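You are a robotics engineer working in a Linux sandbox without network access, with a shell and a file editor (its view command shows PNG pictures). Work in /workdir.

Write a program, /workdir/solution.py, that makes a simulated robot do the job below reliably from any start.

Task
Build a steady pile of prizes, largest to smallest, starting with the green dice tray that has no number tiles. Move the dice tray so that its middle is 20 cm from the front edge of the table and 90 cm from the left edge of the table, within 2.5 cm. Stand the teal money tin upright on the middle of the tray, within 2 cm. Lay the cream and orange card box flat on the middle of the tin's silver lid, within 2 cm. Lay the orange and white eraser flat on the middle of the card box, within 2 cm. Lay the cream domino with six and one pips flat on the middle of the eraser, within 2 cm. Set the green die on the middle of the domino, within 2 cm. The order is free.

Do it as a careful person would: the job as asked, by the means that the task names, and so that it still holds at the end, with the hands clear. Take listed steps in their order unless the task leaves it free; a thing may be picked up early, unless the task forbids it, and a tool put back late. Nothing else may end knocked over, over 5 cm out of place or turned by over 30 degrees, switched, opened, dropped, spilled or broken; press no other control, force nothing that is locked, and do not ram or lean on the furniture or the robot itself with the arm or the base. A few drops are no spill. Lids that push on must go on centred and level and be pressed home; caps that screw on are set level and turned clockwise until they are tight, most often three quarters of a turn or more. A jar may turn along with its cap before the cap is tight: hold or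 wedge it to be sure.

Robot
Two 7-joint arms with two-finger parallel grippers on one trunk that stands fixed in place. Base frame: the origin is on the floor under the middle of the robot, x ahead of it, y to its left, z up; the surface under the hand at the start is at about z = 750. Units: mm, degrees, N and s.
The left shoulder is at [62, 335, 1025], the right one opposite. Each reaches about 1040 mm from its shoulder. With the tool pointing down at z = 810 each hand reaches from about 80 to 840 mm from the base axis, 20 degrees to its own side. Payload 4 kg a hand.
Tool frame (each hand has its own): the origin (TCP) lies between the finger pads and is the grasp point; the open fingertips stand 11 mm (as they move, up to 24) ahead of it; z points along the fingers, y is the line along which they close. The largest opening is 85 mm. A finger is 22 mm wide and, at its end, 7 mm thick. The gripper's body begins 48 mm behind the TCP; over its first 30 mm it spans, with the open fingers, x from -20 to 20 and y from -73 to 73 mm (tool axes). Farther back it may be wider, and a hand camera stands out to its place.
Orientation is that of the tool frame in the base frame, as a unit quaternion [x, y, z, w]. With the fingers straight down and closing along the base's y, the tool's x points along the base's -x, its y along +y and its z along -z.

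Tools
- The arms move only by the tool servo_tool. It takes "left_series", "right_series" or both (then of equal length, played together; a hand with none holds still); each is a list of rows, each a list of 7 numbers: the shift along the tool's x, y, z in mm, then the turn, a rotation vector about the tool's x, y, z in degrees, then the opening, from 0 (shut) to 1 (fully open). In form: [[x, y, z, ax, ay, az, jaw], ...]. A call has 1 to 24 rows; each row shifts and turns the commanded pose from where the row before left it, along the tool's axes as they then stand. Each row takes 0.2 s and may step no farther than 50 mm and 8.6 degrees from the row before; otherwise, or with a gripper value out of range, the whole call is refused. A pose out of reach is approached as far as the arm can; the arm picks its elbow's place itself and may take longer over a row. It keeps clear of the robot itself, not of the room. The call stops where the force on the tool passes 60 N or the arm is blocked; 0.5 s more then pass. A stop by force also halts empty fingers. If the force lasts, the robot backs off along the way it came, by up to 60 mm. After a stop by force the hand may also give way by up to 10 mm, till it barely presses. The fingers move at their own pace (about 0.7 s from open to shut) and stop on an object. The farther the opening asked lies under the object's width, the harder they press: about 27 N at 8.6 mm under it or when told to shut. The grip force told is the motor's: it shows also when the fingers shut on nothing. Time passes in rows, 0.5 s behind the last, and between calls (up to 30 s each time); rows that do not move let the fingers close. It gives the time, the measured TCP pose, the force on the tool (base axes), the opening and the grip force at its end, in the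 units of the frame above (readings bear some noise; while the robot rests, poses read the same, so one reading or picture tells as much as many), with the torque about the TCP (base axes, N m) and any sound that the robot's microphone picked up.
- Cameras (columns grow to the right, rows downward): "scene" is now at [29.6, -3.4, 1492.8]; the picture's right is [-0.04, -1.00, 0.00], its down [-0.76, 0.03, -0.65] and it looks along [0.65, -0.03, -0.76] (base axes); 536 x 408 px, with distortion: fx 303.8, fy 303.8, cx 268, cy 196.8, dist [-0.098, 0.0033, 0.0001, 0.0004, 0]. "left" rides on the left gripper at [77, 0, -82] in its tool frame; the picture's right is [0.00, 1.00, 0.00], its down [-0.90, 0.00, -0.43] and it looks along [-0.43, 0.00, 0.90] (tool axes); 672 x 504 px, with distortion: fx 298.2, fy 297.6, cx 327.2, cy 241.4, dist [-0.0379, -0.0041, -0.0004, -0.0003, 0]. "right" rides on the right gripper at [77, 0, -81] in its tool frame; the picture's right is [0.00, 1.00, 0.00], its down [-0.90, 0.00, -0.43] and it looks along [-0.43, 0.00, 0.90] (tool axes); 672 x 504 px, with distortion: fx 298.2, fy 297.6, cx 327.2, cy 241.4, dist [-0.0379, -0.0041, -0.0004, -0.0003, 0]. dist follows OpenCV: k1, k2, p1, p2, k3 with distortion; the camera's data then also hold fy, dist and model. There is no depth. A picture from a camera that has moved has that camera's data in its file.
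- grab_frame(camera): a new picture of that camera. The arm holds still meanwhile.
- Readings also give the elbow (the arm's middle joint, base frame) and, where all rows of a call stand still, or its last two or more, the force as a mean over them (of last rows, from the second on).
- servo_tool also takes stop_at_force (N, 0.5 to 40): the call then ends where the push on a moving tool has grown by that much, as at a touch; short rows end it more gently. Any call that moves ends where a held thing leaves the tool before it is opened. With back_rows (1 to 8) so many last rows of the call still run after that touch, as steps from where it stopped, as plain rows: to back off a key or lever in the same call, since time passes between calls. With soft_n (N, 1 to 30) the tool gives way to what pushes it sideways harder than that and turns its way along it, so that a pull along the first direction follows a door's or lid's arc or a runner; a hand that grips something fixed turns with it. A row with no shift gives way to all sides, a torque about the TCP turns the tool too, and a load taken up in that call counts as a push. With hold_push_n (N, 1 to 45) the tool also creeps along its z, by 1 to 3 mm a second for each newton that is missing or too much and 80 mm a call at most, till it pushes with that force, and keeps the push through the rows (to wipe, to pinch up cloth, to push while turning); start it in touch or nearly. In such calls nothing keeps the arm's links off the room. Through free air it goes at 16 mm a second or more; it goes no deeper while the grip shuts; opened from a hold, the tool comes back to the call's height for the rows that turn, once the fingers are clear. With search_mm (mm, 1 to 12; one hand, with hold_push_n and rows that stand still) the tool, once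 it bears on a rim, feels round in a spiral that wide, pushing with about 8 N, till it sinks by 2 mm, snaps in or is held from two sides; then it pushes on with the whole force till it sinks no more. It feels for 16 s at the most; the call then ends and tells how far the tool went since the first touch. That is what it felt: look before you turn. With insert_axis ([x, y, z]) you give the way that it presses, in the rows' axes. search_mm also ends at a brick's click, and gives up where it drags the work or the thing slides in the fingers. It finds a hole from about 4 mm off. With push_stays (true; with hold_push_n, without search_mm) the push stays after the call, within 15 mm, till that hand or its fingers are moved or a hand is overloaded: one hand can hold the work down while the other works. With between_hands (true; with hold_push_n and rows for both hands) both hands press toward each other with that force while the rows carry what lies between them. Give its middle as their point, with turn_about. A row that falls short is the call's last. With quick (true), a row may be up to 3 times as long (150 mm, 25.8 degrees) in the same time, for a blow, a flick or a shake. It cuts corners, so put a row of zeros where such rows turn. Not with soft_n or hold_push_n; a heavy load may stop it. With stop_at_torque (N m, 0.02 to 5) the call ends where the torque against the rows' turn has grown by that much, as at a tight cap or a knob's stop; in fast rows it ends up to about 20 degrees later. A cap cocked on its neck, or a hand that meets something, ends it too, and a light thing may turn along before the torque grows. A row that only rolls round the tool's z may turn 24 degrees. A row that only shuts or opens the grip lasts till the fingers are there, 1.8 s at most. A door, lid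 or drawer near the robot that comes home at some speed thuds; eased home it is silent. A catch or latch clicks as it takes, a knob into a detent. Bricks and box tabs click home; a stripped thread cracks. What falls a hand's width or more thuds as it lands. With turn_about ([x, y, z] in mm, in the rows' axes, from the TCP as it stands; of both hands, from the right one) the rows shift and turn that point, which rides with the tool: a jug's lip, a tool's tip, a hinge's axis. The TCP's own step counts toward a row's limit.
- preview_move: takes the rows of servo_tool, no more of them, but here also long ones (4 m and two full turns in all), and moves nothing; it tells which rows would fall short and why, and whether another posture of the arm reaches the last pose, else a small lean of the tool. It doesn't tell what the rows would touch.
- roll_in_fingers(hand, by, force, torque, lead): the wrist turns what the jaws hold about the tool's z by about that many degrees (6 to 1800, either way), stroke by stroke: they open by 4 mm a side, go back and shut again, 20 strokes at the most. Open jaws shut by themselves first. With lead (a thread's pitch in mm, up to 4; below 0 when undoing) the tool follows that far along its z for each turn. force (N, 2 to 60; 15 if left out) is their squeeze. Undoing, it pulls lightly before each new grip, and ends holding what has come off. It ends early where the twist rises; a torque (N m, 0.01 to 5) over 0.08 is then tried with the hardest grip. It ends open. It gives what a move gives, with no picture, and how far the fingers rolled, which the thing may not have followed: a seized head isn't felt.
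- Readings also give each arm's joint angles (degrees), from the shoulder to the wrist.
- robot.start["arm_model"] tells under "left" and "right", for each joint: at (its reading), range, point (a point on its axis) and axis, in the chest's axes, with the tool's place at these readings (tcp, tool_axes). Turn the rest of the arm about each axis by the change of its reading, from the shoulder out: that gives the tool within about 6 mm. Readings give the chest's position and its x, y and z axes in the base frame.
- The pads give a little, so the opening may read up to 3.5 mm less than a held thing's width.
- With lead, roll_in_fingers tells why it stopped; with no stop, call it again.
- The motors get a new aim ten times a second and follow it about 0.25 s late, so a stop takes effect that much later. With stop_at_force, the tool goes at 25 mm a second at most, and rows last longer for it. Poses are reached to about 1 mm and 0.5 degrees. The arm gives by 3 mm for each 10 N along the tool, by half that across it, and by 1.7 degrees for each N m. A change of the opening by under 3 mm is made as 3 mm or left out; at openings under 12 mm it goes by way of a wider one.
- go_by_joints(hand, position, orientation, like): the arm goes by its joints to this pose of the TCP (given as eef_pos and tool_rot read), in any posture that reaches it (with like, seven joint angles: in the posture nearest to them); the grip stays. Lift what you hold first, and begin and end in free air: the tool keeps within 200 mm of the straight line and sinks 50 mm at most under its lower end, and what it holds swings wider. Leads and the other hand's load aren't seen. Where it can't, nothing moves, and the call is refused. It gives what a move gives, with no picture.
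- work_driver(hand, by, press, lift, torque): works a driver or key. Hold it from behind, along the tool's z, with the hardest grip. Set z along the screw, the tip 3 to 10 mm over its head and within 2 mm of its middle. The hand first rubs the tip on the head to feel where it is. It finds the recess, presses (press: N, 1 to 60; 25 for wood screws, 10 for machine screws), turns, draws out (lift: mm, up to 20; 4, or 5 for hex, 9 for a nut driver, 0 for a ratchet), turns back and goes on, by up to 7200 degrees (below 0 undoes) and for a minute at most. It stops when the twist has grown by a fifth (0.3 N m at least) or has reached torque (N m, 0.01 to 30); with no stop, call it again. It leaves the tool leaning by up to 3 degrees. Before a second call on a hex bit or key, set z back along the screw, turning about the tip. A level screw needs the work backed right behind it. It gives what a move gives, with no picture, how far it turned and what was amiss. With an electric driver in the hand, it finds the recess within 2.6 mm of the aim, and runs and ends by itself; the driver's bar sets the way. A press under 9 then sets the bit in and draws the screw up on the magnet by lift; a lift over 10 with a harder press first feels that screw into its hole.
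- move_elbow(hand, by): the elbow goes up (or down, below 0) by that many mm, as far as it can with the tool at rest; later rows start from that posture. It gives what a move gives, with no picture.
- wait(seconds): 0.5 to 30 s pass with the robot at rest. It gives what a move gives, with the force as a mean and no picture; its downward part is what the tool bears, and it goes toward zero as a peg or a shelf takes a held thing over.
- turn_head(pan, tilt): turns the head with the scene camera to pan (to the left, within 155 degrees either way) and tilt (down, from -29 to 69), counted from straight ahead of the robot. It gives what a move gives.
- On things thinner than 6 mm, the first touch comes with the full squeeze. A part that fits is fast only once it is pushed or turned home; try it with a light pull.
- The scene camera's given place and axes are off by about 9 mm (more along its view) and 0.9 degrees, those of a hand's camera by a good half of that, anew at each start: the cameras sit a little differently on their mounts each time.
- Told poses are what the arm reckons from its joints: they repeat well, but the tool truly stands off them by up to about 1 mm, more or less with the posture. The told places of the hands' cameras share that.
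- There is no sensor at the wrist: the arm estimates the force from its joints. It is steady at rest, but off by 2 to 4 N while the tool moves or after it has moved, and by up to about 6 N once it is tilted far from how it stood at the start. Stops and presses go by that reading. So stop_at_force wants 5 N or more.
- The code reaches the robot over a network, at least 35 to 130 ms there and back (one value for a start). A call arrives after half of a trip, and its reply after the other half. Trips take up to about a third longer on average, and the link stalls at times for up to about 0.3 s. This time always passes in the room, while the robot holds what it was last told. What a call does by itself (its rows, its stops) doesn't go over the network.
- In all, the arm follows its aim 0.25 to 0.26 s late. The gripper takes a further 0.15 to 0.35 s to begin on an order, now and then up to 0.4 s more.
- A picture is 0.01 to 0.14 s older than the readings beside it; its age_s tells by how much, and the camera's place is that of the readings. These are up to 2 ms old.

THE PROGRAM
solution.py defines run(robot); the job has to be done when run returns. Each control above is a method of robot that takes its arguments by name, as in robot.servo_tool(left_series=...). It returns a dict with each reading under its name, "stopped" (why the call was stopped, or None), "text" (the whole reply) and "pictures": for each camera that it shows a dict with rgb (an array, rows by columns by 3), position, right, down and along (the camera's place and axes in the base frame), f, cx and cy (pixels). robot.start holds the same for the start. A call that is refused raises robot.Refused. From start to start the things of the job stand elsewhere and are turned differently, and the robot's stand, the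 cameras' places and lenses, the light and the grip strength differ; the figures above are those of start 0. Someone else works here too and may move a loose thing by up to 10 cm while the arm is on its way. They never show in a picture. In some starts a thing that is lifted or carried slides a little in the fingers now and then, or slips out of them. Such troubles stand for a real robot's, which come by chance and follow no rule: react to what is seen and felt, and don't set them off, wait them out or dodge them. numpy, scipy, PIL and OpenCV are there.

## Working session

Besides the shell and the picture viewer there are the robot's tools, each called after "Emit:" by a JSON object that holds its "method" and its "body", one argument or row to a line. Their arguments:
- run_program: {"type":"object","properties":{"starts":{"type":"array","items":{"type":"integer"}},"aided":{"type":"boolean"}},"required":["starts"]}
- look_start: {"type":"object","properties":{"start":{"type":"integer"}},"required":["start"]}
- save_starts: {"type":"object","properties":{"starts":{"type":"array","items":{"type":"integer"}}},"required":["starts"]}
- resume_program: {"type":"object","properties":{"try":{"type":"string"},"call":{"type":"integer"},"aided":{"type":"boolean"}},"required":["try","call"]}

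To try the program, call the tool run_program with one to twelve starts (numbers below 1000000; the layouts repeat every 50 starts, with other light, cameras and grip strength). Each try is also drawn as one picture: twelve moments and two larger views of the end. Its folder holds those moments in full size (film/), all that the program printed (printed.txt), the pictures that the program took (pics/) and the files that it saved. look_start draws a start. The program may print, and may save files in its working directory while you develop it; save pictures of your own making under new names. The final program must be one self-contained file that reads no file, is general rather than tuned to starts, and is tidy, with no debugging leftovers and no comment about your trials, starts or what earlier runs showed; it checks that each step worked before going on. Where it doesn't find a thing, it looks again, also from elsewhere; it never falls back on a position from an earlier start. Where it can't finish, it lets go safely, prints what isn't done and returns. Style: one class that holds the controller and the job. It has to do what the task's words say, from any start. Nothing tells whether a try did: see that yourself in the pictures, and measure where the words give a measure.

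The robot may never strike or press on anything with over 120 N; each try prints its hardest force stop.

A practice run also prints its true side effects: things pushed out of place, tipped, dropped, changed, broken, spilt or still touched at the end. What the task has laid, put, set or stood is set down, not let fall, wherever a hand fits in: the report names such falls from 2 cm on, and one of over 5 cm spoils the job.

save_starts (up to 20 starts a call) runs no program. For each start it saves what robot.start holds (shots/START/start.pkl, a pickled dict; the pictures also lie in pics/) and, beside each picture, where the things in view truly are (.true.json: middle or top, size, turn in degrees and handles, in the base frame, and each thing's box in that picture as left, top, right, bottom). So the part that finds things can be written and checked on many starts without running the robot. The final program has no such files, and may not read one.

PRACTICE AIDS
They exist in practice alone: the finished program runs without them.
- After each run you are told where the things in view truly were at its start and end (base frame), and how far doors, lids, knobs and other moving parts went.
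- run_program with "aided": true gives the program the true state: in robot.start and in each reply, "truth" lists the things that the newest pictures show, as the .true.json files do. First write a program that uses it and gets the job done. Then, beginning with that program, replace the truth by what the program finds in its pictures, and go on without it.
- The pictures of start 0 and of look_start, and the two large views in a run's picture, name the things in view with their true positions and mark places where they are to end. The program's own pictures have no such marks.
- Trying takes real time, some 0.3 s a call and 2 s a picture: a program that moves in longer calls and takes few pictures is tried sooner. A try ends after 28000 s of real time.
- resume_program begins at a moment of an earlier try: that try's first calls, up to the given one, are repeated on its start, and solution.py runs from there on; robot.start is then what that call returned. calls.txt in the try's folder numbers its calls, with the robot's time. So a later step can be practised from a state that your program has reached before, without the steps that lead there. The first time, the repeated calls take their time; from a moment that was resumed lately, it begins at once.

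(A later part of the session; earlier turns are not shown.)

```bash
cd /workdir; sed -n 1,420p solution.py
```

```text
"""Piles up the prizes: dice tray, money tin, card box, eraser, domino and green die.

The hand cameras survey the table, which gives their own mounting errors, the table's edges
and a height map of all that stands on it. Each prize is then found by matching a drawing of
its top face, taken with a grasp that keeps clear of its neighbours, set down by touch and
checked from above. A prize that was moved or has slipped is found anew. One that is boxed in
or leans on something is first slid free; if it lies too close to the pile, that is taken down
and built again. Units are mm, degrees and N; places are in the base frame.
"""
import itertools
from types import SimpleNamespace

import cv2
import numpy as np
from scipy import fft
from scipy.optimize import least_squares
from scipy.spatial.transform import Rotation, Slerp

# The job and the table.
TABLE_Z = 750.0
FROM_FRONT, FROM_LEFT = 200.0, 900.0
EDGE_ROUNDING = 4.0     # seen from above, the padded edge ends this far inside the true one
ATTEMPTS = 12           # for each prize
LENIENT = 1.6           # widens a prize's tolerance once setting it again would be a bother

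# Matching.
DOUBT = 0.08            # added to the least score after a fall, which may leave a prize leaning
HALF_HIDDEN = 0.75      # share of the least score that will do from between the fingers
BLANK_SCORE = 0.72      # least score of a prize's blank back

# The robot.
SIDE = {"left": 1, "right": -1}
SHOULDER = np.array([62.0, 335.0, 1025.0])
WRIST_TO_TCP = 309.0
EASY_REACH = 695.0      # from shoulder to wrist
CAMERA = np.array([77.0, 0.0, -82.0])
# The parts behind the fingers as boxes in tool axes, each as its spans in x, y and z.
HAND_PARTS = (((-20, 20), (-66, 66), (-100, -78)), ((-38, 38), (-38, 38), (-150, -102)),
              ((-55, -30), (-20, 20), (-124, -83)), ((66, 103), (-20, 20), (-120, -82)),
              ((38, 86), (-46, 46), (-168, -143)))
FULL_GAP = 85.0
TRAVEL_Z = (1000.0, 1060.0)     # lowest and highest level at which an empty hand crosses the table
HOVER = 60.0            # over a grasp
CARRY_CLEARANCE = 18.0
FLAT = 30               # prizes lower than this may be taken at a slant and slid by their top
CRAMPED = 25            # from this risk of a grasp on, the prize is first freed
EASY_TILT = 40          # at the pile; a prize that needs much more is first brought nearer
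# Poses of the left hand as x, y, z, yaw and tilt; the right hand's are their mirror images.
PARK = (400, 480, 1100, 0, 10)
SURVEY = ((450, 700, 1090, 30, 15), (330, 400, 1090, 10, 10), (700, 470, 1060, 25, 35),
          (720, 130, 1060, -25, 35), (540, 270, 1090, 0, 20), (380, 120, 1080, -35, 10))
SURVEY_SHIFTS = ((0, 0, 0), (-70, 60, 20), (30, -70, 0))
LOOK_SHIFTS = ((0, 0), (90, 0), (-90, 0), (0, 90), (0, -90))    # round a prize's last place

# The height map.
MAP_MIDDLE, MAP_HALF, MAP_CELL = np.array([700.0, 0.0]), (240, 440), 2.5
MAP_LEVELS = (0, 5, 10, 15, 21, 28, 36, 46, 60, 80, 100, 130, 170, 220, 280)

LEATHER, FELT, WOOD, SILVER = (95, 50, 48), (42, 100, 62), (205, 155, 90), (150, 145, 135)
CREAM, ORANGE, RUST, INK = (235, 237, 225), (254, 180, 100), (190, 110, 70), (45, 55, 50)
RIM = (TABLE_Z + 38, (90, 85, 60))      # the tray's rim, where a fallen prize may stay: height and mean colour

# The prizes from the bottom up, each in its own axes.
#   size      along x, y and z
#   deck      height and colour of the surface that bears the next prize
#   face      the top face as patches (x, y, size x, size y, colour)
#   back      the underside likewise, where it looks different
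#   well      size of the hollow in the top face
#   inner     size of the part of the face that is also matched without the outline
#   side      colour of the side walls
#   symmetry  the turn after which the face looks the same
#   grain     mm a pixel for searching
#   sure      least match score that counts as found: lying loose, and as part of the pile
#   redness   range of the hue in the middle of the face
#   grips     (x, y, yaw of the tool, width, height of the fingertips over the prize's foot)
#   squeeze   how far under its width the fingers are sent
#   within    how far off its place it may lie before it is set again
PRIZES = (
    dict(name="dice tray", size=(190, 240, 38), deck=(6, FELT),
         face=[(0, 0, 190, 240, WOOD)], well=(174, 224),
         inner=(190, 240), side=(150, 105, 60), symmetry=180, grain=4.0, sure=(0.68, 0.58), redness=(-2, 0.3),
         grips=[(0, 115, 0, 8, 9), (0, -115, 0, 8, 9), (90, 0, 90, 8, 9), (-90, 0, 90, 8, 9)],
         squeeze=8, within=12),
    dict(name="money tin", size=(75, 105, 90), deck=(90, SILVER),
         face=[(0, 0, 75, 105, SILVER), (0, 0, 3.5, 30, INK)],
         inner=(20, 50), side=(40, 130, 135), symmetry=180, grain=2.5, sure=(0.48, 0.48), redness=(-0.2, 0.25),
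         grips=[(0, 0, 90, 75, 42)],
         squeeze=17, within=9),
    dict(name="card box", size=(92, 68, 20), deck=(20, CREAM),
         face=[(-52, 0, 12, 60, CREAM), (0, 0, 92, 68, CREAM), (33, 0, 17, 68, RUST),
               (-33.5, 0, 5, 68, RUST), (-23, 0, 3, 44, (160, 170, 165)), (-41, 0, 3, 14, INK),
               (3, 0, 10, 10, (210, 160, 130))]
         + [(3 + 13 * np.cos(a), 13 * np.sin(a), 4.5, 4.5, INK) for a in np.radians(range(0, 360, 30))],
         inner=(86, 62), side=(150, 145, 135), symmetry=360, grain=2.5, sure=(0.6, 0.54), redness=(-0.2, 0.25),
         grips=[(0, 0, 0, 68, 2), (12, 0, 0, 68, 2), (-12, 0, 0, 68, 2)],
         squeeze=4.5, within=8),
    dict(name="eraser", size=(22, 62, 12), deck=(12, CREAM),
         face=[(0, 0, 22, 62, CREAM), (0, 10, 22, 37, ORANGE), (0, 11, 4, 28, (225, 140, 80))],
         inner=(18, 58), side=(170, 140, 110), symmetry=360, grain=2.0, sure=(0.67, 0.68), redness=(0.05, 2),
         grips=[(0, 0, 0, 62, 2), (0, 0, 90, 22, 2), (0, 10, 90, 22, 2), (0, -10, 90, 22, 2)],
         squeeze=10, within=7),
    dict(name="domino", size=(24, 48, 8), deck=(8, CREAM),
         face=[(0, 0, 24, 48, CREAM), (0, 0, 20, 1, (130, 130, 120)), (0, -12, 3.2, 3.2, INK)]
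         + [(x, y, 3.2, 3.2, INK) for x in (-5.7, 0, 5.7) for y in (6.3, 17.7)],
         back=[(0, 0, 24, 48, CREAM)],
         inner=(20, 44), side=(170, 170, 160), symmetry=360, grain=1.5, sure=(0.56, 0.49), redness=(-0.2, 0.25),
         grips=[(0, 0, 0, 48, 2), (0, 0, 90, 24, 2), (0, 8, 90, 24, 2), (0, -8, 90, 24, 2)],
         squeeze=10, within=5),
    dict(name="green die", size=(16, 16, 16), deck=(16, CREAM),
         face=[(0, 0, 16, 16, (60, 125, 72)), (0, 0, 12, 12, (105, 162, 112))]
         + [(x, y, 3.2, 3.2, (170, 210, 172)) for x in (-4, 4) for y in (-4, 4)],
         inner=None, side=(50, 100, 58), symmetry=90, grain=1.5, sure=(0.45, 0.39), redness=(-2, -0.1),
         grips=[(0, 0, 0, 16, 2), (0, 0, 90, 16, 2)],
         squeeze=10, within=5),
)


class PileBuilder:
    """The controller and the job. A pose is (position, axes); a place is [x, y, foot z, yaw]."""

    def __init__(self, robot):
        self.robot = robot
        self.state = dict(robot.start)
        self.gap = {hand: min(FULL_GAP, self.state[f"{hand}_finger_gap"]) for hand in SIDE}
        self.parked = set()
        self.mounts = {}
        self.survey_views = []
        self.looks = []
        self.heights = np.full([2 * n + 1 for n in MAP_HALF], TABLE_Z + MAP_LEVELS[-1], np.float32)
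        self.goal = None
        self.prizes = [SimpleNamespace(
            **{"well": None, "back": None, **spec},
            place=None,         # where it was last seen or left
            laid=False,         # it was set down by touch
            fallen=False,       # its last carry went wrong
            upset=None,         # how it shows from above, while it leans or stands on edge
            attempts=0, bumps=0, failed_grasps=[]) for spec in PRIZES]
        self.pile = []

    # ---------------------------------------------------------------- geometry

    @staticmethod
    def wrap(angle, period=360.0):
        return (angle + period / 2) % period - period / 2

    @staticmethod
    def turn(yaw):
        return Rotation.from_euler("z", yaw, degrees=True).as_matrix()

    @staticmethod
    def tool_axes(yaw, tilt):
        """Fingers down with the camera on the far side, tipped forward by tilt, then turned by yaw."""
        return Rotation.from_euler("ZY", [yaw, -tilt], degrees=True).as_matrix() @ np.diag([1.0, -1.0, -1.0])

    @staticmethod
    def fingertip(gap):
        """How far the fingertips stand ahead of the TCP; they swing on links as they close."""
        link = 57.15
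        return 11 + np.sqrt(link ** 2 - (gap / 2 - 5.5) ** 2) - np.sqrt(link ** 2 - (FULL_GAP / 2 - 5.5) ** 2)

    @staticmethod
    def wrist_from_shoulder(hand, pose):
        return pose[0] - WRIST_TO_TCP * pose[1][:, 2] - SHOULDER * [1, SIDE[hand], 1]

    def overreach(self, hand, pose):
        distance = np.linalg.norm(self.wrist_from_shoulder(hand, pose))
        return max(0.0, distance - EASY_REACH, 330 - distance)

    @staticmethod
    def raised(pose, by):
        return pose[0] + [0, 0, by], pose[1]

    def finger_sections(self, gap):
        """Cuts through one finger and its links: tool z, half the size in x, inner y, outer y."""
        tip, pad = self.fingertip(gap), gap / 2
        return np.array([(tip, 11, pad, pad + 7), (tip - 33, 11, pad, pad + 8), (tip - 42, 14, pad, pad + 22),
                         (tip - 58, 20, max(pad - 8, 0), pad + 31), (-78, 20, 0, 66)])

    def hand_points(self, gap):
        """Points all over the fingers and the hand, in tool axes."""
        cuts = self.finger_sections(gap)
        cuts = np.vstack([np.linspace(a, b, 6, endpoint=False) for a, b in zip(cuts, cuts[1:])])
        points = [(x * half, side * y, z) for z, half, inner, outer in cuts for x in (-1, -0.5, 0, 0.5, 1)
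                  for y in np.linspace(inner, outer, 3) for side in (-1, 1)]
        for part in HAND_PARTS:
            points += itertools.product(*(np.linspace(a, b, (b - a) // 20 + 2) for a, b in part))
        return np.array(points)

    def body_points(self, hand, pose, hand_points):
        """The hand's points at this pose, and points under the wrist and the forearm."""
        position, axes = pose
        wrist = position - WRIST_TO_TCP * axes[:, 2]
        to_elbow = [0, 0, 150] - self.wrist_from_shoulder(hand, pose)
        spine = np.vstack([np.linspace(position - 170 * axes[:, 2], wrist, 7),
                           wrist + np.outer(range(25, 226, 25), to_elbow / np.linalg.norm(to_elbow))])
        radii = np.interp(np.linalg.norm(spine - wrist, axis=1), [0, 70], [64, 44])
        rays = np.array([ray for ray in itertools.product((-1, 0, 1), (-1, 0, 1), (-1, 0)) if any(ray)])
        arm = spine[:, None] + radii[:, None, None] * rays / np.linalg.norm(rays, axis=1, keepdims=True)
        return np.vstack([position + hand_points @ axes.T, arm.reshape(-1, 3)])

    @staticmethod
    def stature(prize):
        """How high the prize may stand over what it rests on."""
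        return min(prize.size[:2]) if prize.upset else prize.size[2]

    def foot_points(self, prize, place):
        xs, ys = (np.linspace(-size / 2, size / 2, size // 10 + 2) for size in prize.size[:2])
        return place[:3] + np.array(list(itertools.product(xs, ys, [0]))) @ self.turn(place[3]).T

    # ---------------------------------------------------------------- motion

    def pose(self, hand):
        return (np.array(self.state[f"{hand}_eef_pos"], float),
                Rotation.from_quat(self.state[f"{hand}_tool_rot"]).as_matrix())

    def command(self, control, **arguments):
        """Runs one control and keeps its readings. Returns why it was stopped, or None."""
        try:
            reply = control(**arguments)
        except self.robot.Refused as refusal:
            return f"refused: {refusal}"
        self.state.update(reply)
        return reply["stopped"]

    def series(self, hand, poses):
        """The servo rows that lead from the present pose through the given ones."""
        chain = [self.pose(hand), *poses]
        rows = [[*(axes.T @ (goal - start)), *Rotation.from_matrix(axes.T @ goal_axes).as_rotvec(degrees=True),
                 self.gap[hand] / FULL_GAP] for (start, axes), (goal, goal_axes) in zip(chain, chain[1:])]
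        return {f"{hand}_series": np.array(rows).tolist()}

    def glide(self, hand, *poses, step=35.0):
        """Moves through the poses, easing in and out. Tells whether the hand got to the last one."""
        chain = [self.pose(hand), *poses]
        points = np.array([position for position, _ in chain])
        turns = Rotation.from_matrix([axes for _, axes in chain])
        effort = np.maximum(np.linalg.norm(np.diff(points, axis=0), axis=1) / step,
                            np.degrees((turns[:-1].inv() * turns[1:]).magnitude()) / 7)
        marks = np.r_[0, np.cumsum(effort + 1e-6)]
        calls = int(np.ceil(1.5 * marks[-1] / 24))
        rows = int(np.ceil(1.5 * marks[-1] / calls))
        share = np.arange(1, rows + 1) / rows
        for call in range(calls):
            at = (call + share ** 2 * (3 - 2 * share)) / calls * marks[-1]
            leg = zip(np.column_stack([np.interp(at, marks, column) for column in points.T]),
                      Slerp(marks, turns)(at).as_matrix())
            if self.command(self.robot.servo_tool, **self.series(hand, leg)):
                return False
        return np.linalg.norm(self.pose(hand)[0] - points[-1]) < 5

    def feel(self, hand, pose, step, force):
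        """Creeps to the pose until the hand touches something. Returns why it was stopped, or None."""
        start = self.pose(hand)[0]
        rows = int(np.clip(np.ceil(np.linalg.norm(pose[0] - start) / step), 1, 24))
        leg = [(position, pose[1]) for position in np.linspace(start, pose[0], rows + 1)[1:]]
        return self.command(self.robot.servo_tool, **self.series(hand, leg), stop_at_force=force)

    def set_gap(self, hand, gap):
        self.gap[hand] = float(np.clip(gap, 0, FULL_GAP))
        self.command(self.robot.servo_tool, **{f"{hand}_series": [[0, 0, 0, 0, 0, 0, self.gap[hand] / FULL_GAP]]})

    def can_follow(self, hand, poses):
        try:
            return f"{hand} hand would fall short" not in self.robot.preview_move(**self.series(hand, poses))
        except self.robot.Refused:
            return False

    def backed_off(self, hand, pose, z):
        """The pose drawn back along the fingers up to z, kept within easy reach."""
        position, axes = pose
        back = -axes[:, 2] + [0, 0, 0.2]
        position = position + back * max(0.0, z - position[2]) / back[2]
        wrist = self.wrist_from_shoulder(hand, (position, axes))
        distance = np.linalg.norm(wrist)
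        return position + wrist * [1, 1, 0] * (np.clip(distance, 380, EASY_REACH + 10) / distance - 1), axes

    def way_up(self, hand, pose, z, heights):
        """The pose, raised until the open hand can back off from it to z untouched, and the pose there."""
        points = self.hand_points(FULL_GAP)
        while True:
            above = self.backed_off(hand, pose, z)
            swept = [self.body_points(hand, (spot, pose[1]), points) for spot in np.linspace(pose[0], above[0], 10)]
            if pose[0][2] >= z or self.sunk(heights, np.vstack(swept)).max() < -15:
                return pose, above
            pose = self.raised(pose, 10)

    def travel(self, hand, pose):
        """Takes the empty hand up, opens it, and takes it across and down to the pose or as low as is clear."""
        self.parked.discard(hand)
        heights = cv2.dilate(self.obstacles(), np.ones((9, 9), np.uint8))
        lane = cv2.line(np.zeros_like(heights), *self.cells(np.array([self.pose(hand)[0], pose[0]]))[:, ::-1].tolist(),
                        1, int(400 / MAP_CELL))
        z = np.clip((heights * lane).max() + 75, *TRAVEL_Z)
        if self.pose(hand)[0][2] < z - 10:
            self.glide(hand, *self.way_up(hand, self.pose(hand), z, heights), step=45)
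        if self.gap[hand] < FULL_GAP:
            self.set_gap(hand, FULL_GAP)
        pose, above = self.way_up(hand, pose, z, heights)
        if not (self.swing(hand, above) or self.glide(hand, above)):
            return False
        return np.allclose(above[0], pose[0]) or self.glide(hand, pose, step=45)

    def swing(self, hand, pose):
        """Goes to the pose by the joints, in a posture that leaves each of them room. Tells whether it did."""
        position, axes = pose
        wrist = self.wrist_from_shoulder(hand, pose)
        bearing = np.degrees(np.arctan2(wrist[1], wrist[0]))
        yaw = np.degrees(np.arctan2(axes[0, 1], -axes[1, 1]))
        tilt = np.degrees(np.arcsin(axes[2, 0]))
        mirror = -SIDE[hand]
        posture = np.array([mirror * bearing - 22, 35, -28, 80, 12, 70 - tilt, mirror * self.wrap(yaw - bearing) - 8])
        return not self.command(self.robot.go_by_joints, hand=hand, position=position.tolist(),
                                orientation=Rotation.from_matrix(axes).as_quat().tolist(), like=posture.tolist())

    def station(self, hand, x, y, z, yaw, tilt):
        return np.array([x, y * SIDE[hand], z], float), self.tool_axes(yaw * SIDE[hand], tilt)

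    def park(self, hand):
        if hand not in self.parked and self.travel(hand, self.station(hand, *PARK)):
            self.parked.add(hand)

    def make_room_for(self, hand):
        self.park("left" if hand == "right" else "right")

    # ---------------------------------------------------------------- pictures

    def photo(self, hand):
        self.command(self.robot.wait, seconds=0.5)
        picture = self.robot.grab_frame(camera=hand)["pictures"][hand]
        lens = np.array([[picture["f"], 0, picture["cx"]],
                         [0, picture.get("fy", picture["f"]), picture["cy"]], [0, 0, 1]])
        told_axes = np.column_stack([picture["right"], picture["down"], picture["along"]])
        view = SimpleNamespace(
            rgb=cv2.undistort(picture["rgb"], lens, np.array(picture.get("dist", [0] * 5), float)), lens=lens,
            told=(np.array(picture["position"], float), Rotation.from_matrix(told_axes).as_matrix()),
            tool=self.pose(hand), gap=min(FULL_GAP, self.state[f"{hand}_finger_gap"]))
        self.aim(view, self.mounts.get(hand, np.zeros(6)))
        self.mask_fingers(view, 3 if hand in self.mounts else 30)
        return view

    @staticmethod
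    def aim(view, mount):
        """Places the view's camera: as told, then shifted and turned by the error of its mount."""
        view.origin = view.told[0] + view.told[1] @ mount[:3]
        view.axes = view.told[1] @ Rotation.from_rotvec(mount[3:], degrees=True).as_matrix()

    @staticmethod
    def project(view, points):
        seen = (points - view.origin) @ view.axes @ view.lens.T
        return seen[..., :2] / np.maximum(seen[..., 2:], 3.0)

    @staticmethod
    def unproject(view, pixels, z):
        rays = np.column_stack([pixels, np.ones(len(pixels))]) @ np.linalg.inv(view.lens).T @ view.axes.T
        return view.origin + rays * (z - view.origin[2]) / rays[:, 2:]

    def mask_fingers(self, view, margin):
        """Marks the pixels that the hand itself leaves clear."""
        cuts = self.finger_sections(view.gap)
        parts = [[(x * half, side * y, z) for z, half, *span in pair for x in (-1, 1) for y in span]
                 for pair in zip(cuts, cuts[1:]) for side in (-1, 1)]
        parts.append(list(itertools.product((-20, 20), (-40, 40), (-52, -78))))
        view.clear = np.zeros(view.rgb.shape[:2], np.uint8)
        view.clear[2:-2, 2:-2] = 255
        for part in parts:
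            self.hide(view, view.tool[0] + np.array(part) @ view.tool[1].T, margin)

    def hide(self, view, corners, margin):
        """Leaves the pixels of a convex body out of all matching."""
        outline = cv2.convexHull(self.project(view, corners).astype(np.int32))
        cv2.fillConvexPoly(view.clear, outline, 0)
        cv2.polylines(view.clear, [outline], True, 0, 2 * margin)

    @staticmethod
    def plan_view(view, image, middle, half, cell, z, yaw=0.0):
        """The image as seen from straight above on the plane at z: rows run along x, columns along y."""
        cos, sin = np.cos(np.radians(yaw)), np.sin(np.radians(yaw))
        row, column = cell * np.array([cos, sin, 0]), cell * np.array([-sin, cos, 0])
        corner = np.array([middle[0], middle[1], z]) - half[0] * row - half[1] * column
        warp = view.lens @ view.axes.T @ np.column_stack([column, row, corner - view.origin])
        return cv2.warpPerspective(image, warp, (2 * half[1] + 1, 2 * half[0] + 1),
                                   flags=cv2.INTER_LINEAR | cv2.WARP_INVERSE_MAP)

    @staticmethod
    def shades(rgb):
        """Brightness, redness and blueness on a log scale, where a change of light only shifts them."""
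        level = np.log(rgb.astype(np.float32) + 20)
        return np.dstack([level.mean(axis=2) - 4.7, level[..., 0] - level[..., 1], level[..., 2] - level[..., 1]])

    def calibrate(self, views):
        """Finds the camera's mount error that makes the table top look the same from all views."""
        half, cell, patch = (275, 550), 2.0, 16
        mount = np.zeros(6)
        for reach in (12, 5):
            maps = []
            for view in views:
                self.aim(view, mount)
                shades = self.shades(self.plan_view(view, cv2.GaussianBlur(view.rgb, (0, 0), 0.7),
                                                    MAP_MIDDLE, half, cell, TABLE_Z))
                shades = shades[..., :2] * np.float32([1, 2])
                texture = cv2.GaussianBlur(shades, (0, 0), 1) - cv2.GaussianBlur(shades, (0, 0), 5)
                clear = self.plan_view(view, view.clear, MAP_MIDDLE, half, cell, TABLE_Z)
                whole = cv2.erode(clear, np.ones((2 * patch + 9, 2 * patch + 9), np.uint8), borderValue=0) > 250
                maps.append((view, np.clip(texture, -0.1, 0.1), whole))
            pairs = []
            for (one, texture, whole), (other, other_texture, other_whole) in itertools.combinations(maps, 2):
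                cells = np.argwhere((whole & other_whole)[2 * patch:-2 * patch:patch, 2 * patch:-2 * patch:patch])
                links = [self.track(texture, other_texture, spot, patch, reach) for spot in (cells + 2) * patch]
                links = np.array([link for link in links if link is not None]).reshape(-1, 2, 2)
                points = np.dstack([MAP_MIDDLE + (links - half) * cell, np.full((len(links), 2), TABLE_Z)])
                pairs.append((one, self.project(one, points[:, 0]), other, self.project(other, points[:, 1])))
            for scale in (4, 1):
                mount = least_squares(self.misfit, mount, loss="cauchy", f_scale=scale, args=(views, pairs)).x
        agreeing = np.abs(self.misfit(mount, views, pairs)) < 1.5
        return mount if agreeing.sum() > 200 else None

    @staticmethod
    def track(image, other, spot, patch, reach):
        """A spot of one image and the spot of the other that looks like it, or None."""
        def around(source, radius):
```

```bash
cd /workdir; sed -n 420,800p solution.py
```

```text
        def around(source, radius):
            return source[spot[0] - radius:spot[0] + radius + 1, spot[1] - radius:spot[1] + radius + 1]

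        scores = cv2.matchTemplate(around(other, patch + reach), around(image, patch), cv2.TM_CCOEFF_NORMED)
        i, j = np.unravel_index(scores.argmax(), scores.shape)
        if scores[i, j] < 0.5 or min(i, j) == 0 or max(i, j) == 2 * reach:
            return None
        fine = [0.5 * (a - c) / (a + c - 2 * b - 1e-6) for a, b, c in (scores[i - 1:i + 2, j], scores[i, j - 1:j + 2])]
        return spot, spot + [i - reach, j - reach] + fine

    def misfit(self, mount, views, pairs):
        for view in views:
            self.aim(view, mount)
        gaps = [(self.unproject(one, pixels, TABLE_Z) - self.unproject(other, other_pixels, TABLE_Z))[:, :2].ravel()
                for one, pixels, other, other_pixels in pairs]
        return np.concatenate([*gaps, mount / [5, 5, 5, 0.5, 0.5, 0.5]])

    # ---------------------------------------------------------------- the table

    def survey(self, shift):
        """Photographs the whole table with both hands and brings the height map up to date."""
        self.survey_views = []
        for hand in ("right", "left"):
            self.make_room_for(hand)
            views = [self.photo(hand) for station in SURVEY
                     if self.travel(hand, self.station(hand, *np.add(station, [*shift, 0, 0])))]
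            if hand not in self.mounts:
                mount = self.calibrate(views)
                if mount is None:
                    continue
                self.mounts[hand] = mount
            for view in views:
                self.aim(view, self.mounts[hand])
                self.mask_fingers(view, 4)
                self.carve(view)
            self.survey_views += views

    def find_edge(self, middle, half, yaws):
        """The straight edge where the leather begins, going along yaw: a point on it and that yaw, or None."""
        cell, band, best = 2.0, 5, (0.5, None)
        redness = [np.where(view.clear > 0, self.shades(view.rgb)[..., 1], -9) + 9 for view in self.survey_views]
        for yaw in yaws:
            red = np.max([self.plan_view(view, image, middle, half, cell, TABLE_Z, yaw)
                          for view, image in zip(self.survey_views, redness)], axis=0) - 9
            seen = (red > -2).sum(axis=1)
            profile = np.clip((red - 0.1) / 0.15, 0, 1).sum(axis=1) / np.maximum(seen, 1)
            rise = np.convolve(profile, np.repeat([1 / band, -1 / band], band), "valid")
            rise *= seen[:len(rise)] > half[1] / 2
            if rise.max() > best[0]:
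                inward = (rise.argmax() + band - 0.5 - half[0]) * cell - EDGE_ROUNDING
                best = rise.max(), (middle + self.turn(yaw)[:2, 0] * inward, yaw)
        return best[1]

    def find_goal(self):
        """The tray's place, measured from the table's front and left edges, or None."""
        front = self.find_edge(np.array([350.0, 0.0]), (150, 350), np.arange(-15, 15.1, 1))
        front = front and self.find_edge(front[0], (30, 400), front[1] + np.arange(-1, 1.1, 0.25))
        if front is None:
            return None
        point, yaw = front
        inward, leftward = self.turn(yaw)[:2, :2].T
        left = self.find_edge(point + FROM_FRONT * inward + FROM_LEFT * leftward, (150, 90), [yaw - 90])
        if left is None:
            return None
        self.heights[(self.map_points() - point) @ inward < 20] = TABLE_Z
        return np.array([*(left[0] - FROM_LEFT * leftward), TABLE_Z, yaw])

    # ---------------------------------------------------------------- the height map

    @staticmethod
    def map_points():
        return MAP_MIDDLE + MAP_CELL * np.moveaxis(np.mgrid[-MAP_HALF[0]:MAP_HALF[0] + 1,
                                                            -MAP_HALF[1]:MAP_HALF[1] + 1], 0, 2)

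    @staticmethod
    def cells(points):
        return np.round((points[:, :2] - MAP_MIDDLE) / MAP_CELL + MAP_HALF).astype(np.int32)

    def carve(self, view):
        """Lowers the height map wherever the view sees through to bare leather."""
        light, red, blue = np.moveaxis(self.shades(cv2.GaussianBlur(view.rgb, (0, 0), 1)), 2, 0)
        reddish = (red > 0.15) & (view.clear > 0)
        if reddish.mean() < 0.02:
            return
        coarse = np.clip(light[::4, ::4] * 80 + 150, 0, 255).astype(np.uint8)
        around = (cv2.resize(cv2.medianBlur(coarse, 51), light.shape[::-1]) - 150.0) / 80
        bare = (reddish & (red > 0.5 * np.median(red[reddish])) & (light < around + 0.35)
                & (np.abs(blue - np.median(blue[reddish])) < 0.18))
        bare = cv2.morphologyEx(bare.astype(np.uint8) * 255, cv2.MORPH_OPEN, np.ones((7, 7), np.uint8))
        for z in TABLE_Z + np.array(MAP_LEVELS):
            if z < view.origin[2] - 80:
                free = self.plan_view(view, bare, MAP_MIDDLE, MAP_HALF, MAP_CELL, z) > 200
                self.heights[free & (self.heights > z)] = z

    def paint(self, heights, prize, place, z, grow):
        """Sets the map to z over the prize's footprint, widened by grow."""
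        corners = (np.array(prize.size[:2]) / 2 + grow) * [(1, 1), (1, -1), (-1, -1), (-1, 1)]
        cells = self.cells(place[:2] + corners @ self.turn(place[3])[:2, :2].T)
        cv2.fillConvexPoly(heights, cells[:, ::-1].copy(), float(z))

    def obstacles(self, moving=None):
        """The height map with the prizes where last seen, but for the one that is to be moved."""
        heights = self.heights.copy()
        known = [prize for prize in self.prizes if prize.place is not None]
        for prize in known:
            self.paint(heights, prize, prize.place, TABLE_Z, 5)
        for prize in known:
            if prize is not moving:
                shape = np.zeros_like(heights)
                self.paint(shape, prize, prize.place, prize.place[2] + self.stature(prize), 0)
                if prize.well:
                    self.paint(shape, prize, prize.place, prize.place[2] + prize.deck[0], -11)
                heights = np.maximum(heights, shape)
        return heights

    def sunk(self, heights, points):
        """How deep each point lies in the height map; below zero it is clear."""
        return heights[tuple(np.clip(self.cells(points), 0, np.array(heights.shape) - 1).T)] - points[:, 2]

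    # ---------------------------------------------------------------- finding the prizes

    @staticmethod
    def drawing(prize, half):
        """The top face at four pixels a mm, as layers: colour, cover, well, outer window, inner window."""
        length, width = prize.size[:2]
        rim = np.clip(min(length, width) / 4, 5, 12)
        layers = np.zeros((8 * half + 1, 8 * half + 1, 7), np.float32)

        def patch(x, y, size_x, size_y):
            return layers[tuple(slice(round(4 * (half + at) - 2 * size), round(4 * (half + at) + 2 * size))
                                for at, size in ((x, size_x), (y, size_y)))]

        for *box, colour in prize.face:
            patch(*box)[..., :4] = *colour, 1
        for layer, size in enumerate((prize.well, (length + 2 * rim, width + 2 * rim), prize.inner), start=4):
            if size:
                patch(0, 0, *size)[..., layer] = 1
        return layers

    @staticmethod
    def in_perspective(prize, layers, ground, nadir, distance):
        """Adds the walls, well floor and ground that a camera sees from a distance above the nadir pixel."""
        def sunken(image, depth):
            scale = distance / (distance + depth)
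            return cv2.warpAffine(image, np.column_stack([scale * np.eye(2), (1 - scale) * nadir[::-1]]), image.shape)

        cover, well, outer, inner = np.moveaxis(layers[..., 3:], 2, 0)
        height = prize.size[2]
        whole = np.max([sunken(cover, depth) for depth in np.linspace(0, height, 6)], axis=0)
        rgb = layers[..., :3] + (whole - cover)[..., None] * prize.side + (1 - whole)[..., None] * ground
        rgb += (well * sunken(well, height - prize.deck[0]))[..., None] * (prize.deck[1] - rgb)
        return rgb, np.maximum(outer, sunken(outer, min(height, 16))), inner

    def match(self, prize, view, middle, radius, level, cell, yaws, count=1):
        """The best (score, place) pairs for the prize resting on a level (height, colour) near middle."""
        z = level[0] + prize.size[2]
        distance = max(view.origin[2] - z, 50)
        reach = (np.broadcast_to(radius, 2) / cell).astype(int)
        half = int((np.hypot(*prize.size[:2]) / 2 + 22) / cell)
        nadir = half + (view.origin[:2] - middle[:2]) / cell
        drawing = self.drawing(prize, int((half + 1) * cell))
        drawing[..., :5] = cv2.GaussianBlur(drawing[..., :5], (0, 0), max(2.4, 2 * cell))
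        blur = max(0.3, 0.4 * cell * view.lens[0, 0] / distance)
        gain = np.float32([0.6, 1, 1])
        picture = self.plan_view(view, cv2.GaussianBlur(view.rgb, (0, 0), blur), middle, reach + half, cell, z)
        clear = self.plan_view(view, view.clear, middle, reach + half, cell, z) > 250
        shape = [fft.next_fast_len(size, True) for size in clear.shape]

        def spectra(rgb, window):
            shades = np.moveaxis(self.shades(rgb) * gain, 2, 0)
            return fft.rfft2(np.array([window, *(shades * window), (shades ** 2).sum(axis=0) * window]), shape)

        def likeness(rgb, window, hue_weight):
            enough = min(0.6 * window.sum(), 0.9 * (distance / cell) ** 2)
            return self.correlate(seen, spectra(rgb, window), shape, reach, hue_weight, enough)

        seen = spectra(picture, clear.astype(np.float32))
        inner_share = 0.75 if level[1] == CREAM else 0.5    # outlines hardly show on the pale prizes
        scores = []
        for yaw in yaws:
            warp = cv2.getRotationMatrix2D((0, 0), -yaw, 4 * cell)
            warp[:, 2] = len(drawing) // 2 - warp[:, :2] @ [half, half]
            turned = cv2.warpAffine(drawing, warp, (2 * half + 1, 2 * half + 1),
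                                    flags=cv2.INTER_NEAREST | cv2.WARP_INVERSE_MAP)
            rgb, outer, inner = self.in_perspective(prize, turned, level[1], nadir, distance)
            score = likeness(rgb, outer, 2.0)
            scores.append(score + inner_share * (likeness(rgb, inner, 0.0) - score) if prize.inner else score)
        scores, found = np.array(scores) * self.right_hue(prize, picture, clear, cell)[half:-half, half:-half], []
        apart = int(0.6 * max(prize.size[:2]) / cell)
        for _ in range(count):
            k, i, j = np.unravel_index(scores.argmax(), scores.shape)
            found.append((scores[k, i, j], np.array([*(middle[:2] + ([i, j] - reach) * cell), level[0], yaws[k]])))
            scores[:, max(0, i - apart):i + apart + 1, max(0, j - apart):j + apart + 1] = -1
        return found

    def right_hue(self, prize, picture, clear, cell):
        """Where in a plan view the middle of the prize's face could lie, going by its colour."""
        patch = (int(0.7 * min(prize.size[:2]) / cell) | 1,) * 2
        share = cv2.blur(clear.astype(np.float32), patch)
        redness = cv2.blur(self.shades(picture)[..., 1] * clear, patch) / np.maximum(share, 1e-3)
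        return (share < 0.3) | ((prize.redness[0] < redness) & (redness < prize.redness[1]))

    @staticmethod
    def correlate(seen, drawn, shape, reach, hue_weight, enough):
        """Normalised correlation of two windowed images at all shifts, from their spectra.

        Faint contrast, a wrong mean hue and fewer than enough pixels in view each lower the score.
        """
        drawn = drawn.conj()
        products = np.concatenate([seen * drawn[0], seen[0] * drawn[1:], [(seen[1:4] * drawn[1:4]).sum(axis=0)]])
        sums = fft.irfft2(products, shape)[:, :2 * reach[0] + 1, :2 * reach[1] + 1]
        area, seen_sum, drawn_sum = np.maximum(sums[0], 1), sums[1:4], sums[5:8]
        seen_spread = sums[4] - (seen_sum ** 2).sum(axis=0) / area
        drawn_spread = sums[8] - (drawn_sum ** 2).sum(axis=0) / area
        shared = sums[9] - (seen_sum * drawn_sum).sum(axis=0) / area
        seen_spread += 0.05 * drawn_spread + hue_weight * ((seen_sum - drawn_sum)[1:] ** 2).sum(axis=0) / area
        visible = np.clip(2 * area / enough - 1, 0, 1)
        return visible * shared / np.sqrt(np.maximum(seen_spread * drawn_spread, 1e-3))

    def levels(self):
        """Height and colour of each surface that a prize may rest on."""
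        return [(TABLE_Z, LEATHER), *((prize.place[2] + prize.deck[0], prize.deck[1]) for prize in self.pile), RIM]

    def inset(self, prize, point):
        """How far inside the prize's outline the point lies."""
        offset = (point[:2] - prize.place[:2]) @ self.turn(prize.place[3])[:2, :2]
        return np.min(np.array(prize.size[:2]) / 2 - np.abs(offset))

    def level_under(self, point):
        inside = [self.inset(prize, point) > -2 for prize in self.pile]
        return [level for level, bears in zip(self.levels(), [True, *inside]) if bears][-1]

    def bears(self, level, point):
        return -6 < self.inset(self.pile[0], point) < 14 if level == RIM else level == self.level_under(point)

    @staticmethod
    def least_score(prize, level):
        piled = level[1] in (SILVER, CREAM) or (prize.well and prize.laid)
        return prize.sure[1] if piled else prize.sure[0] + DOUBT * prize.fallen

    def spot(self, prize, view, near, radius, levels, share=1.0):
        """The prize's exact place near a point of the view, or None if no match has this share of the least score."""
        best = (0.0, None)
        for level in levels:
            (_, place), = self.match(prize, view, near, radius, level, prize.grain, np.arange(0, prize.symmetry, 10))
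            (score, place), = self.match(prize, view, place, 4 * prize.grain, level, prize.grain / 3,
                                         place[3] + np.arange(-8, 8.1, 1))
            needed = share * self.least_score(prize, level)
            if score > max(best[0], needed) and (prize in self.pile or self.bears(level, place)):
                best = score, place
        return best[1]

    def pale_pixels(self, view):
        """Where the view shows the cream or the bright orange of a prize, but not the tray's wood."""
        light, red, blue = np.moveaxis(self.shades(cv2.GaussianBlur(view.rgb, (0, 0), 0.7)), 2, 0)
        light -= np.median(light[view.clear > 0])
        pale = ((light > 0.35) & (red - blue < 0.33)) | ((light > 0.1) & (red - blue > 1))
        return cv2.morphologyEx(pale.astype(np.uint8) * 255, cv2.MORPH_CLOSE, np.ones((11, 11), np.uint8))

    def pale_patch(self, views, near):
        """The map points of the largest pale thing that the views agree on where the table was bare."""
        def views_showing(images, z):
            return sum(self.plan_view(view, image, MAP_MIDDLE, MAP_HALF, MAP_CELL, z) > 127
                       for view, image in zip(views, images))

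        clear = [view.clear for view in views]
        pale = [view.clear & self.pale_pixels(view) for view in views]
        points = self.map_points()
        bare = cv2.dilate(self.heights, np.ones((7, 7), np.uint8)) <= TABLE_Z
        bare &= np.linalg.norm(points - near[:2], axis=2) < 170
        largest = np.zeros((0, 2))
        for z in TABLE_Z + np.arange(5, 65, 5):
            agreed = bare & (views_showing(pale, z) >= np.maximum(views_showing(clear, z), 2))
            count, labels = cv2.connectedComponents(agreed.astype(np.uint8))
            largest = max([largest, *(points[labels == label] for label in range(1, count))], key=len)
        return largest

    def find_upset(self, prize):
        """Searches the latest looks for the fallen prize, leaning, on edge or face down. Tells whether it is there."""
        for view in self.looks:
            self.hide_prizes(view, [other for other in self.prizes[1:] if other is not prize])
        patch = self.pale_patch(self.looks, prize.place)
        if len(patch) * MAP_CELL ** 2 < 0.3 * max(prize.size) * prize.size[2]:
            return False
        middle = patch.mean(axis=0)
        lengthwise = np.linalg.svd(patch - middle, full_matrices=False)[2][0]
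        yaw = np.degrees(np.arctan2(lengthwise[1], lengthwise[0])) - 90 * np.argmax(prize.size)
        level = self.level_under(middle)
        prize.place, prize.upset = np.array([*middle, level[0], yaw]), SimpleNamespace(patch=patch - middle)
        blank = SimpleNamespace(**dict(vars(prize), face=prize.back, inner=None, sure=(BLANK_SCORE, BLANK_SCORE)))
        if prize.back and any(self.spot(blank, view, prize.place, 15, [level]) is not None for view in self.looks):
            prize.face, prize.inner, prize.upset = prize.back, None, None
        return True

    def hide_prizes(self, view, prizes):
        for prize in prizes:
            if prize.place is not None:
                foot = self.foot_points(prize, prize.place)
                self.hide(view, np.vstack([foot, foot + [0, 0, self.stature(prize)]]), 3)

    def candidates(self, prize):
        """The likeliest places of the prize in the latest survey."""
        level = self.levels()[0]
        found = [hit for view in self.survey_views
                 for hit in self.match(prize, view, self.unproject(view, [view.lens[:2, 2] - [0, 40]], TABLE_Z)[0],
                                       (260, 340), level, prize.grain, np.arange(0, prize.symmetry, 15), count=2)]
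        places = []
        for _, place in sorted(found, key=lambda hit: -hit[0]):
            if all(np.linalg.norm(place[:2] - other[:2]) > 60 for other in places):
                places.append(place)
        return places[:3]

    def inspect(self, point):
        """A close view of the point from as nearly above it as a hand can get, or None."""
        options = []
        for hand, tilt in itertools.product(SIDE, range(15, 61, 5)):
            bearing = np.degrees(np.arctan2(point[1] - SHOULDER[1] * SIDE[hand], point[0] - SHOULDER[0]))
            yaw = bearing if tilt > 20 else 0
            axes = self.tool_axes(yaw, tilt)
            pose = point - 300 * self.tool_axes(yaw, tilt - 15)[:, 2] - axes @ CAMERA, axes
            cost = tilt + 3 * self.overreach(hand, pose) + 0.1 * abs(bearing) + 10 * (hand in self.parked)
            options.append((cost, hand, pose))
        _, hand, pose = min(options, key=lambda option: option[0])
        self.make_room_for(hand)
        if not self.travel(hand, self.raised(pose, max(0.0, TABLE_Z + 170 - pose[0][2]))):
            return None
        view = self.photo(hand)
        self.carve(view)
        return view

    def look_at(self, prize, guess):
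        """Looks for the prize around a guessed place and notes where it is. Tells whether it was there."""
        view = self.inspect(guess[:3] + [0, 0, prize.size[2]])
        if view is None:
            return False
        self.looks.append(view)
        close = self.pile and np.linalg.norm(guess[:2] - self.goal[:2]) < 300
        place = self.spot(prize, view, guess, 140, self.levels()[:None if close else 1])
        if place is None:
            return False
        prize.place, prize.upset = place, None
        if place[2] > TABLE_Z:
            self.follow_tray(view, prize)
        return True

    def follow_tray(self, view, prize):
        """Finds the tray under the pile and this prize. If it has shifted, so has the pile."""
        self.hide_prizes(view, [*self.pile[1:], prize])
        tray = self.pile[0]
        place = self.spot(tray, view, tray.place, 110, self.levels()[:1])
        if place is not None and np.linalg.norm(place[:2] - tray.place[:2]) > 7:
            shift = (place - tray.place) * [1, 1, 0, 0]
            for piled in self.pile:
                piled.place = piled.place + shift

    def locate(self, prize):
        """Finds the prize: round its last place, lying flat or upset by a fall, else anywhere on the table."""
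        last, self.looks = prize.place, []
        if prize.face is prize.back and prize.laid and last is not None and self.level_under(last)[1] == CREAM:
            return True     # a blank back does not show on the pile, so its setting down by touch has to do
        if last is not None and (any(self.look_at(prize, last + [*shift, 0, 0]) for shift in LOOK_SHIFTS)
                                 or (prize.size[2] < FLAT and self.find_upset(prize))):
            return True
        prize.place = None
        for shift in SURVEY_SHIFTS:
            if last is not None or any(shift):
                self.survey(shift)
            if any(self.look_at(prize, guess + [*shift[:2], 0, 0]) for guess in self.candidates(prize)):
                return True
        return False

    # ---------------------------------------------------------------- grasping

    def grasp_pose(self, prize, place, grasp):
        """The tool's pose that has the middle of the pads' contact on the grip point."""
        x, y, _, width, low = grasp.grip
        axes = self.tool_axes(place[3] + grasp.yaw, grasp.tilt)
        pad = np.array(list(itertools.product(np.linspace(-11, 11, 12), [0],
                                              self.fingertip(width) - np.arange(0, 38, 2)))) @ axes.T
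        height = low - pad[:, 2].min()
        contact = pad[pad[:, 2] + height < prize.size[2] + 0.1].mean(axis=0)
```

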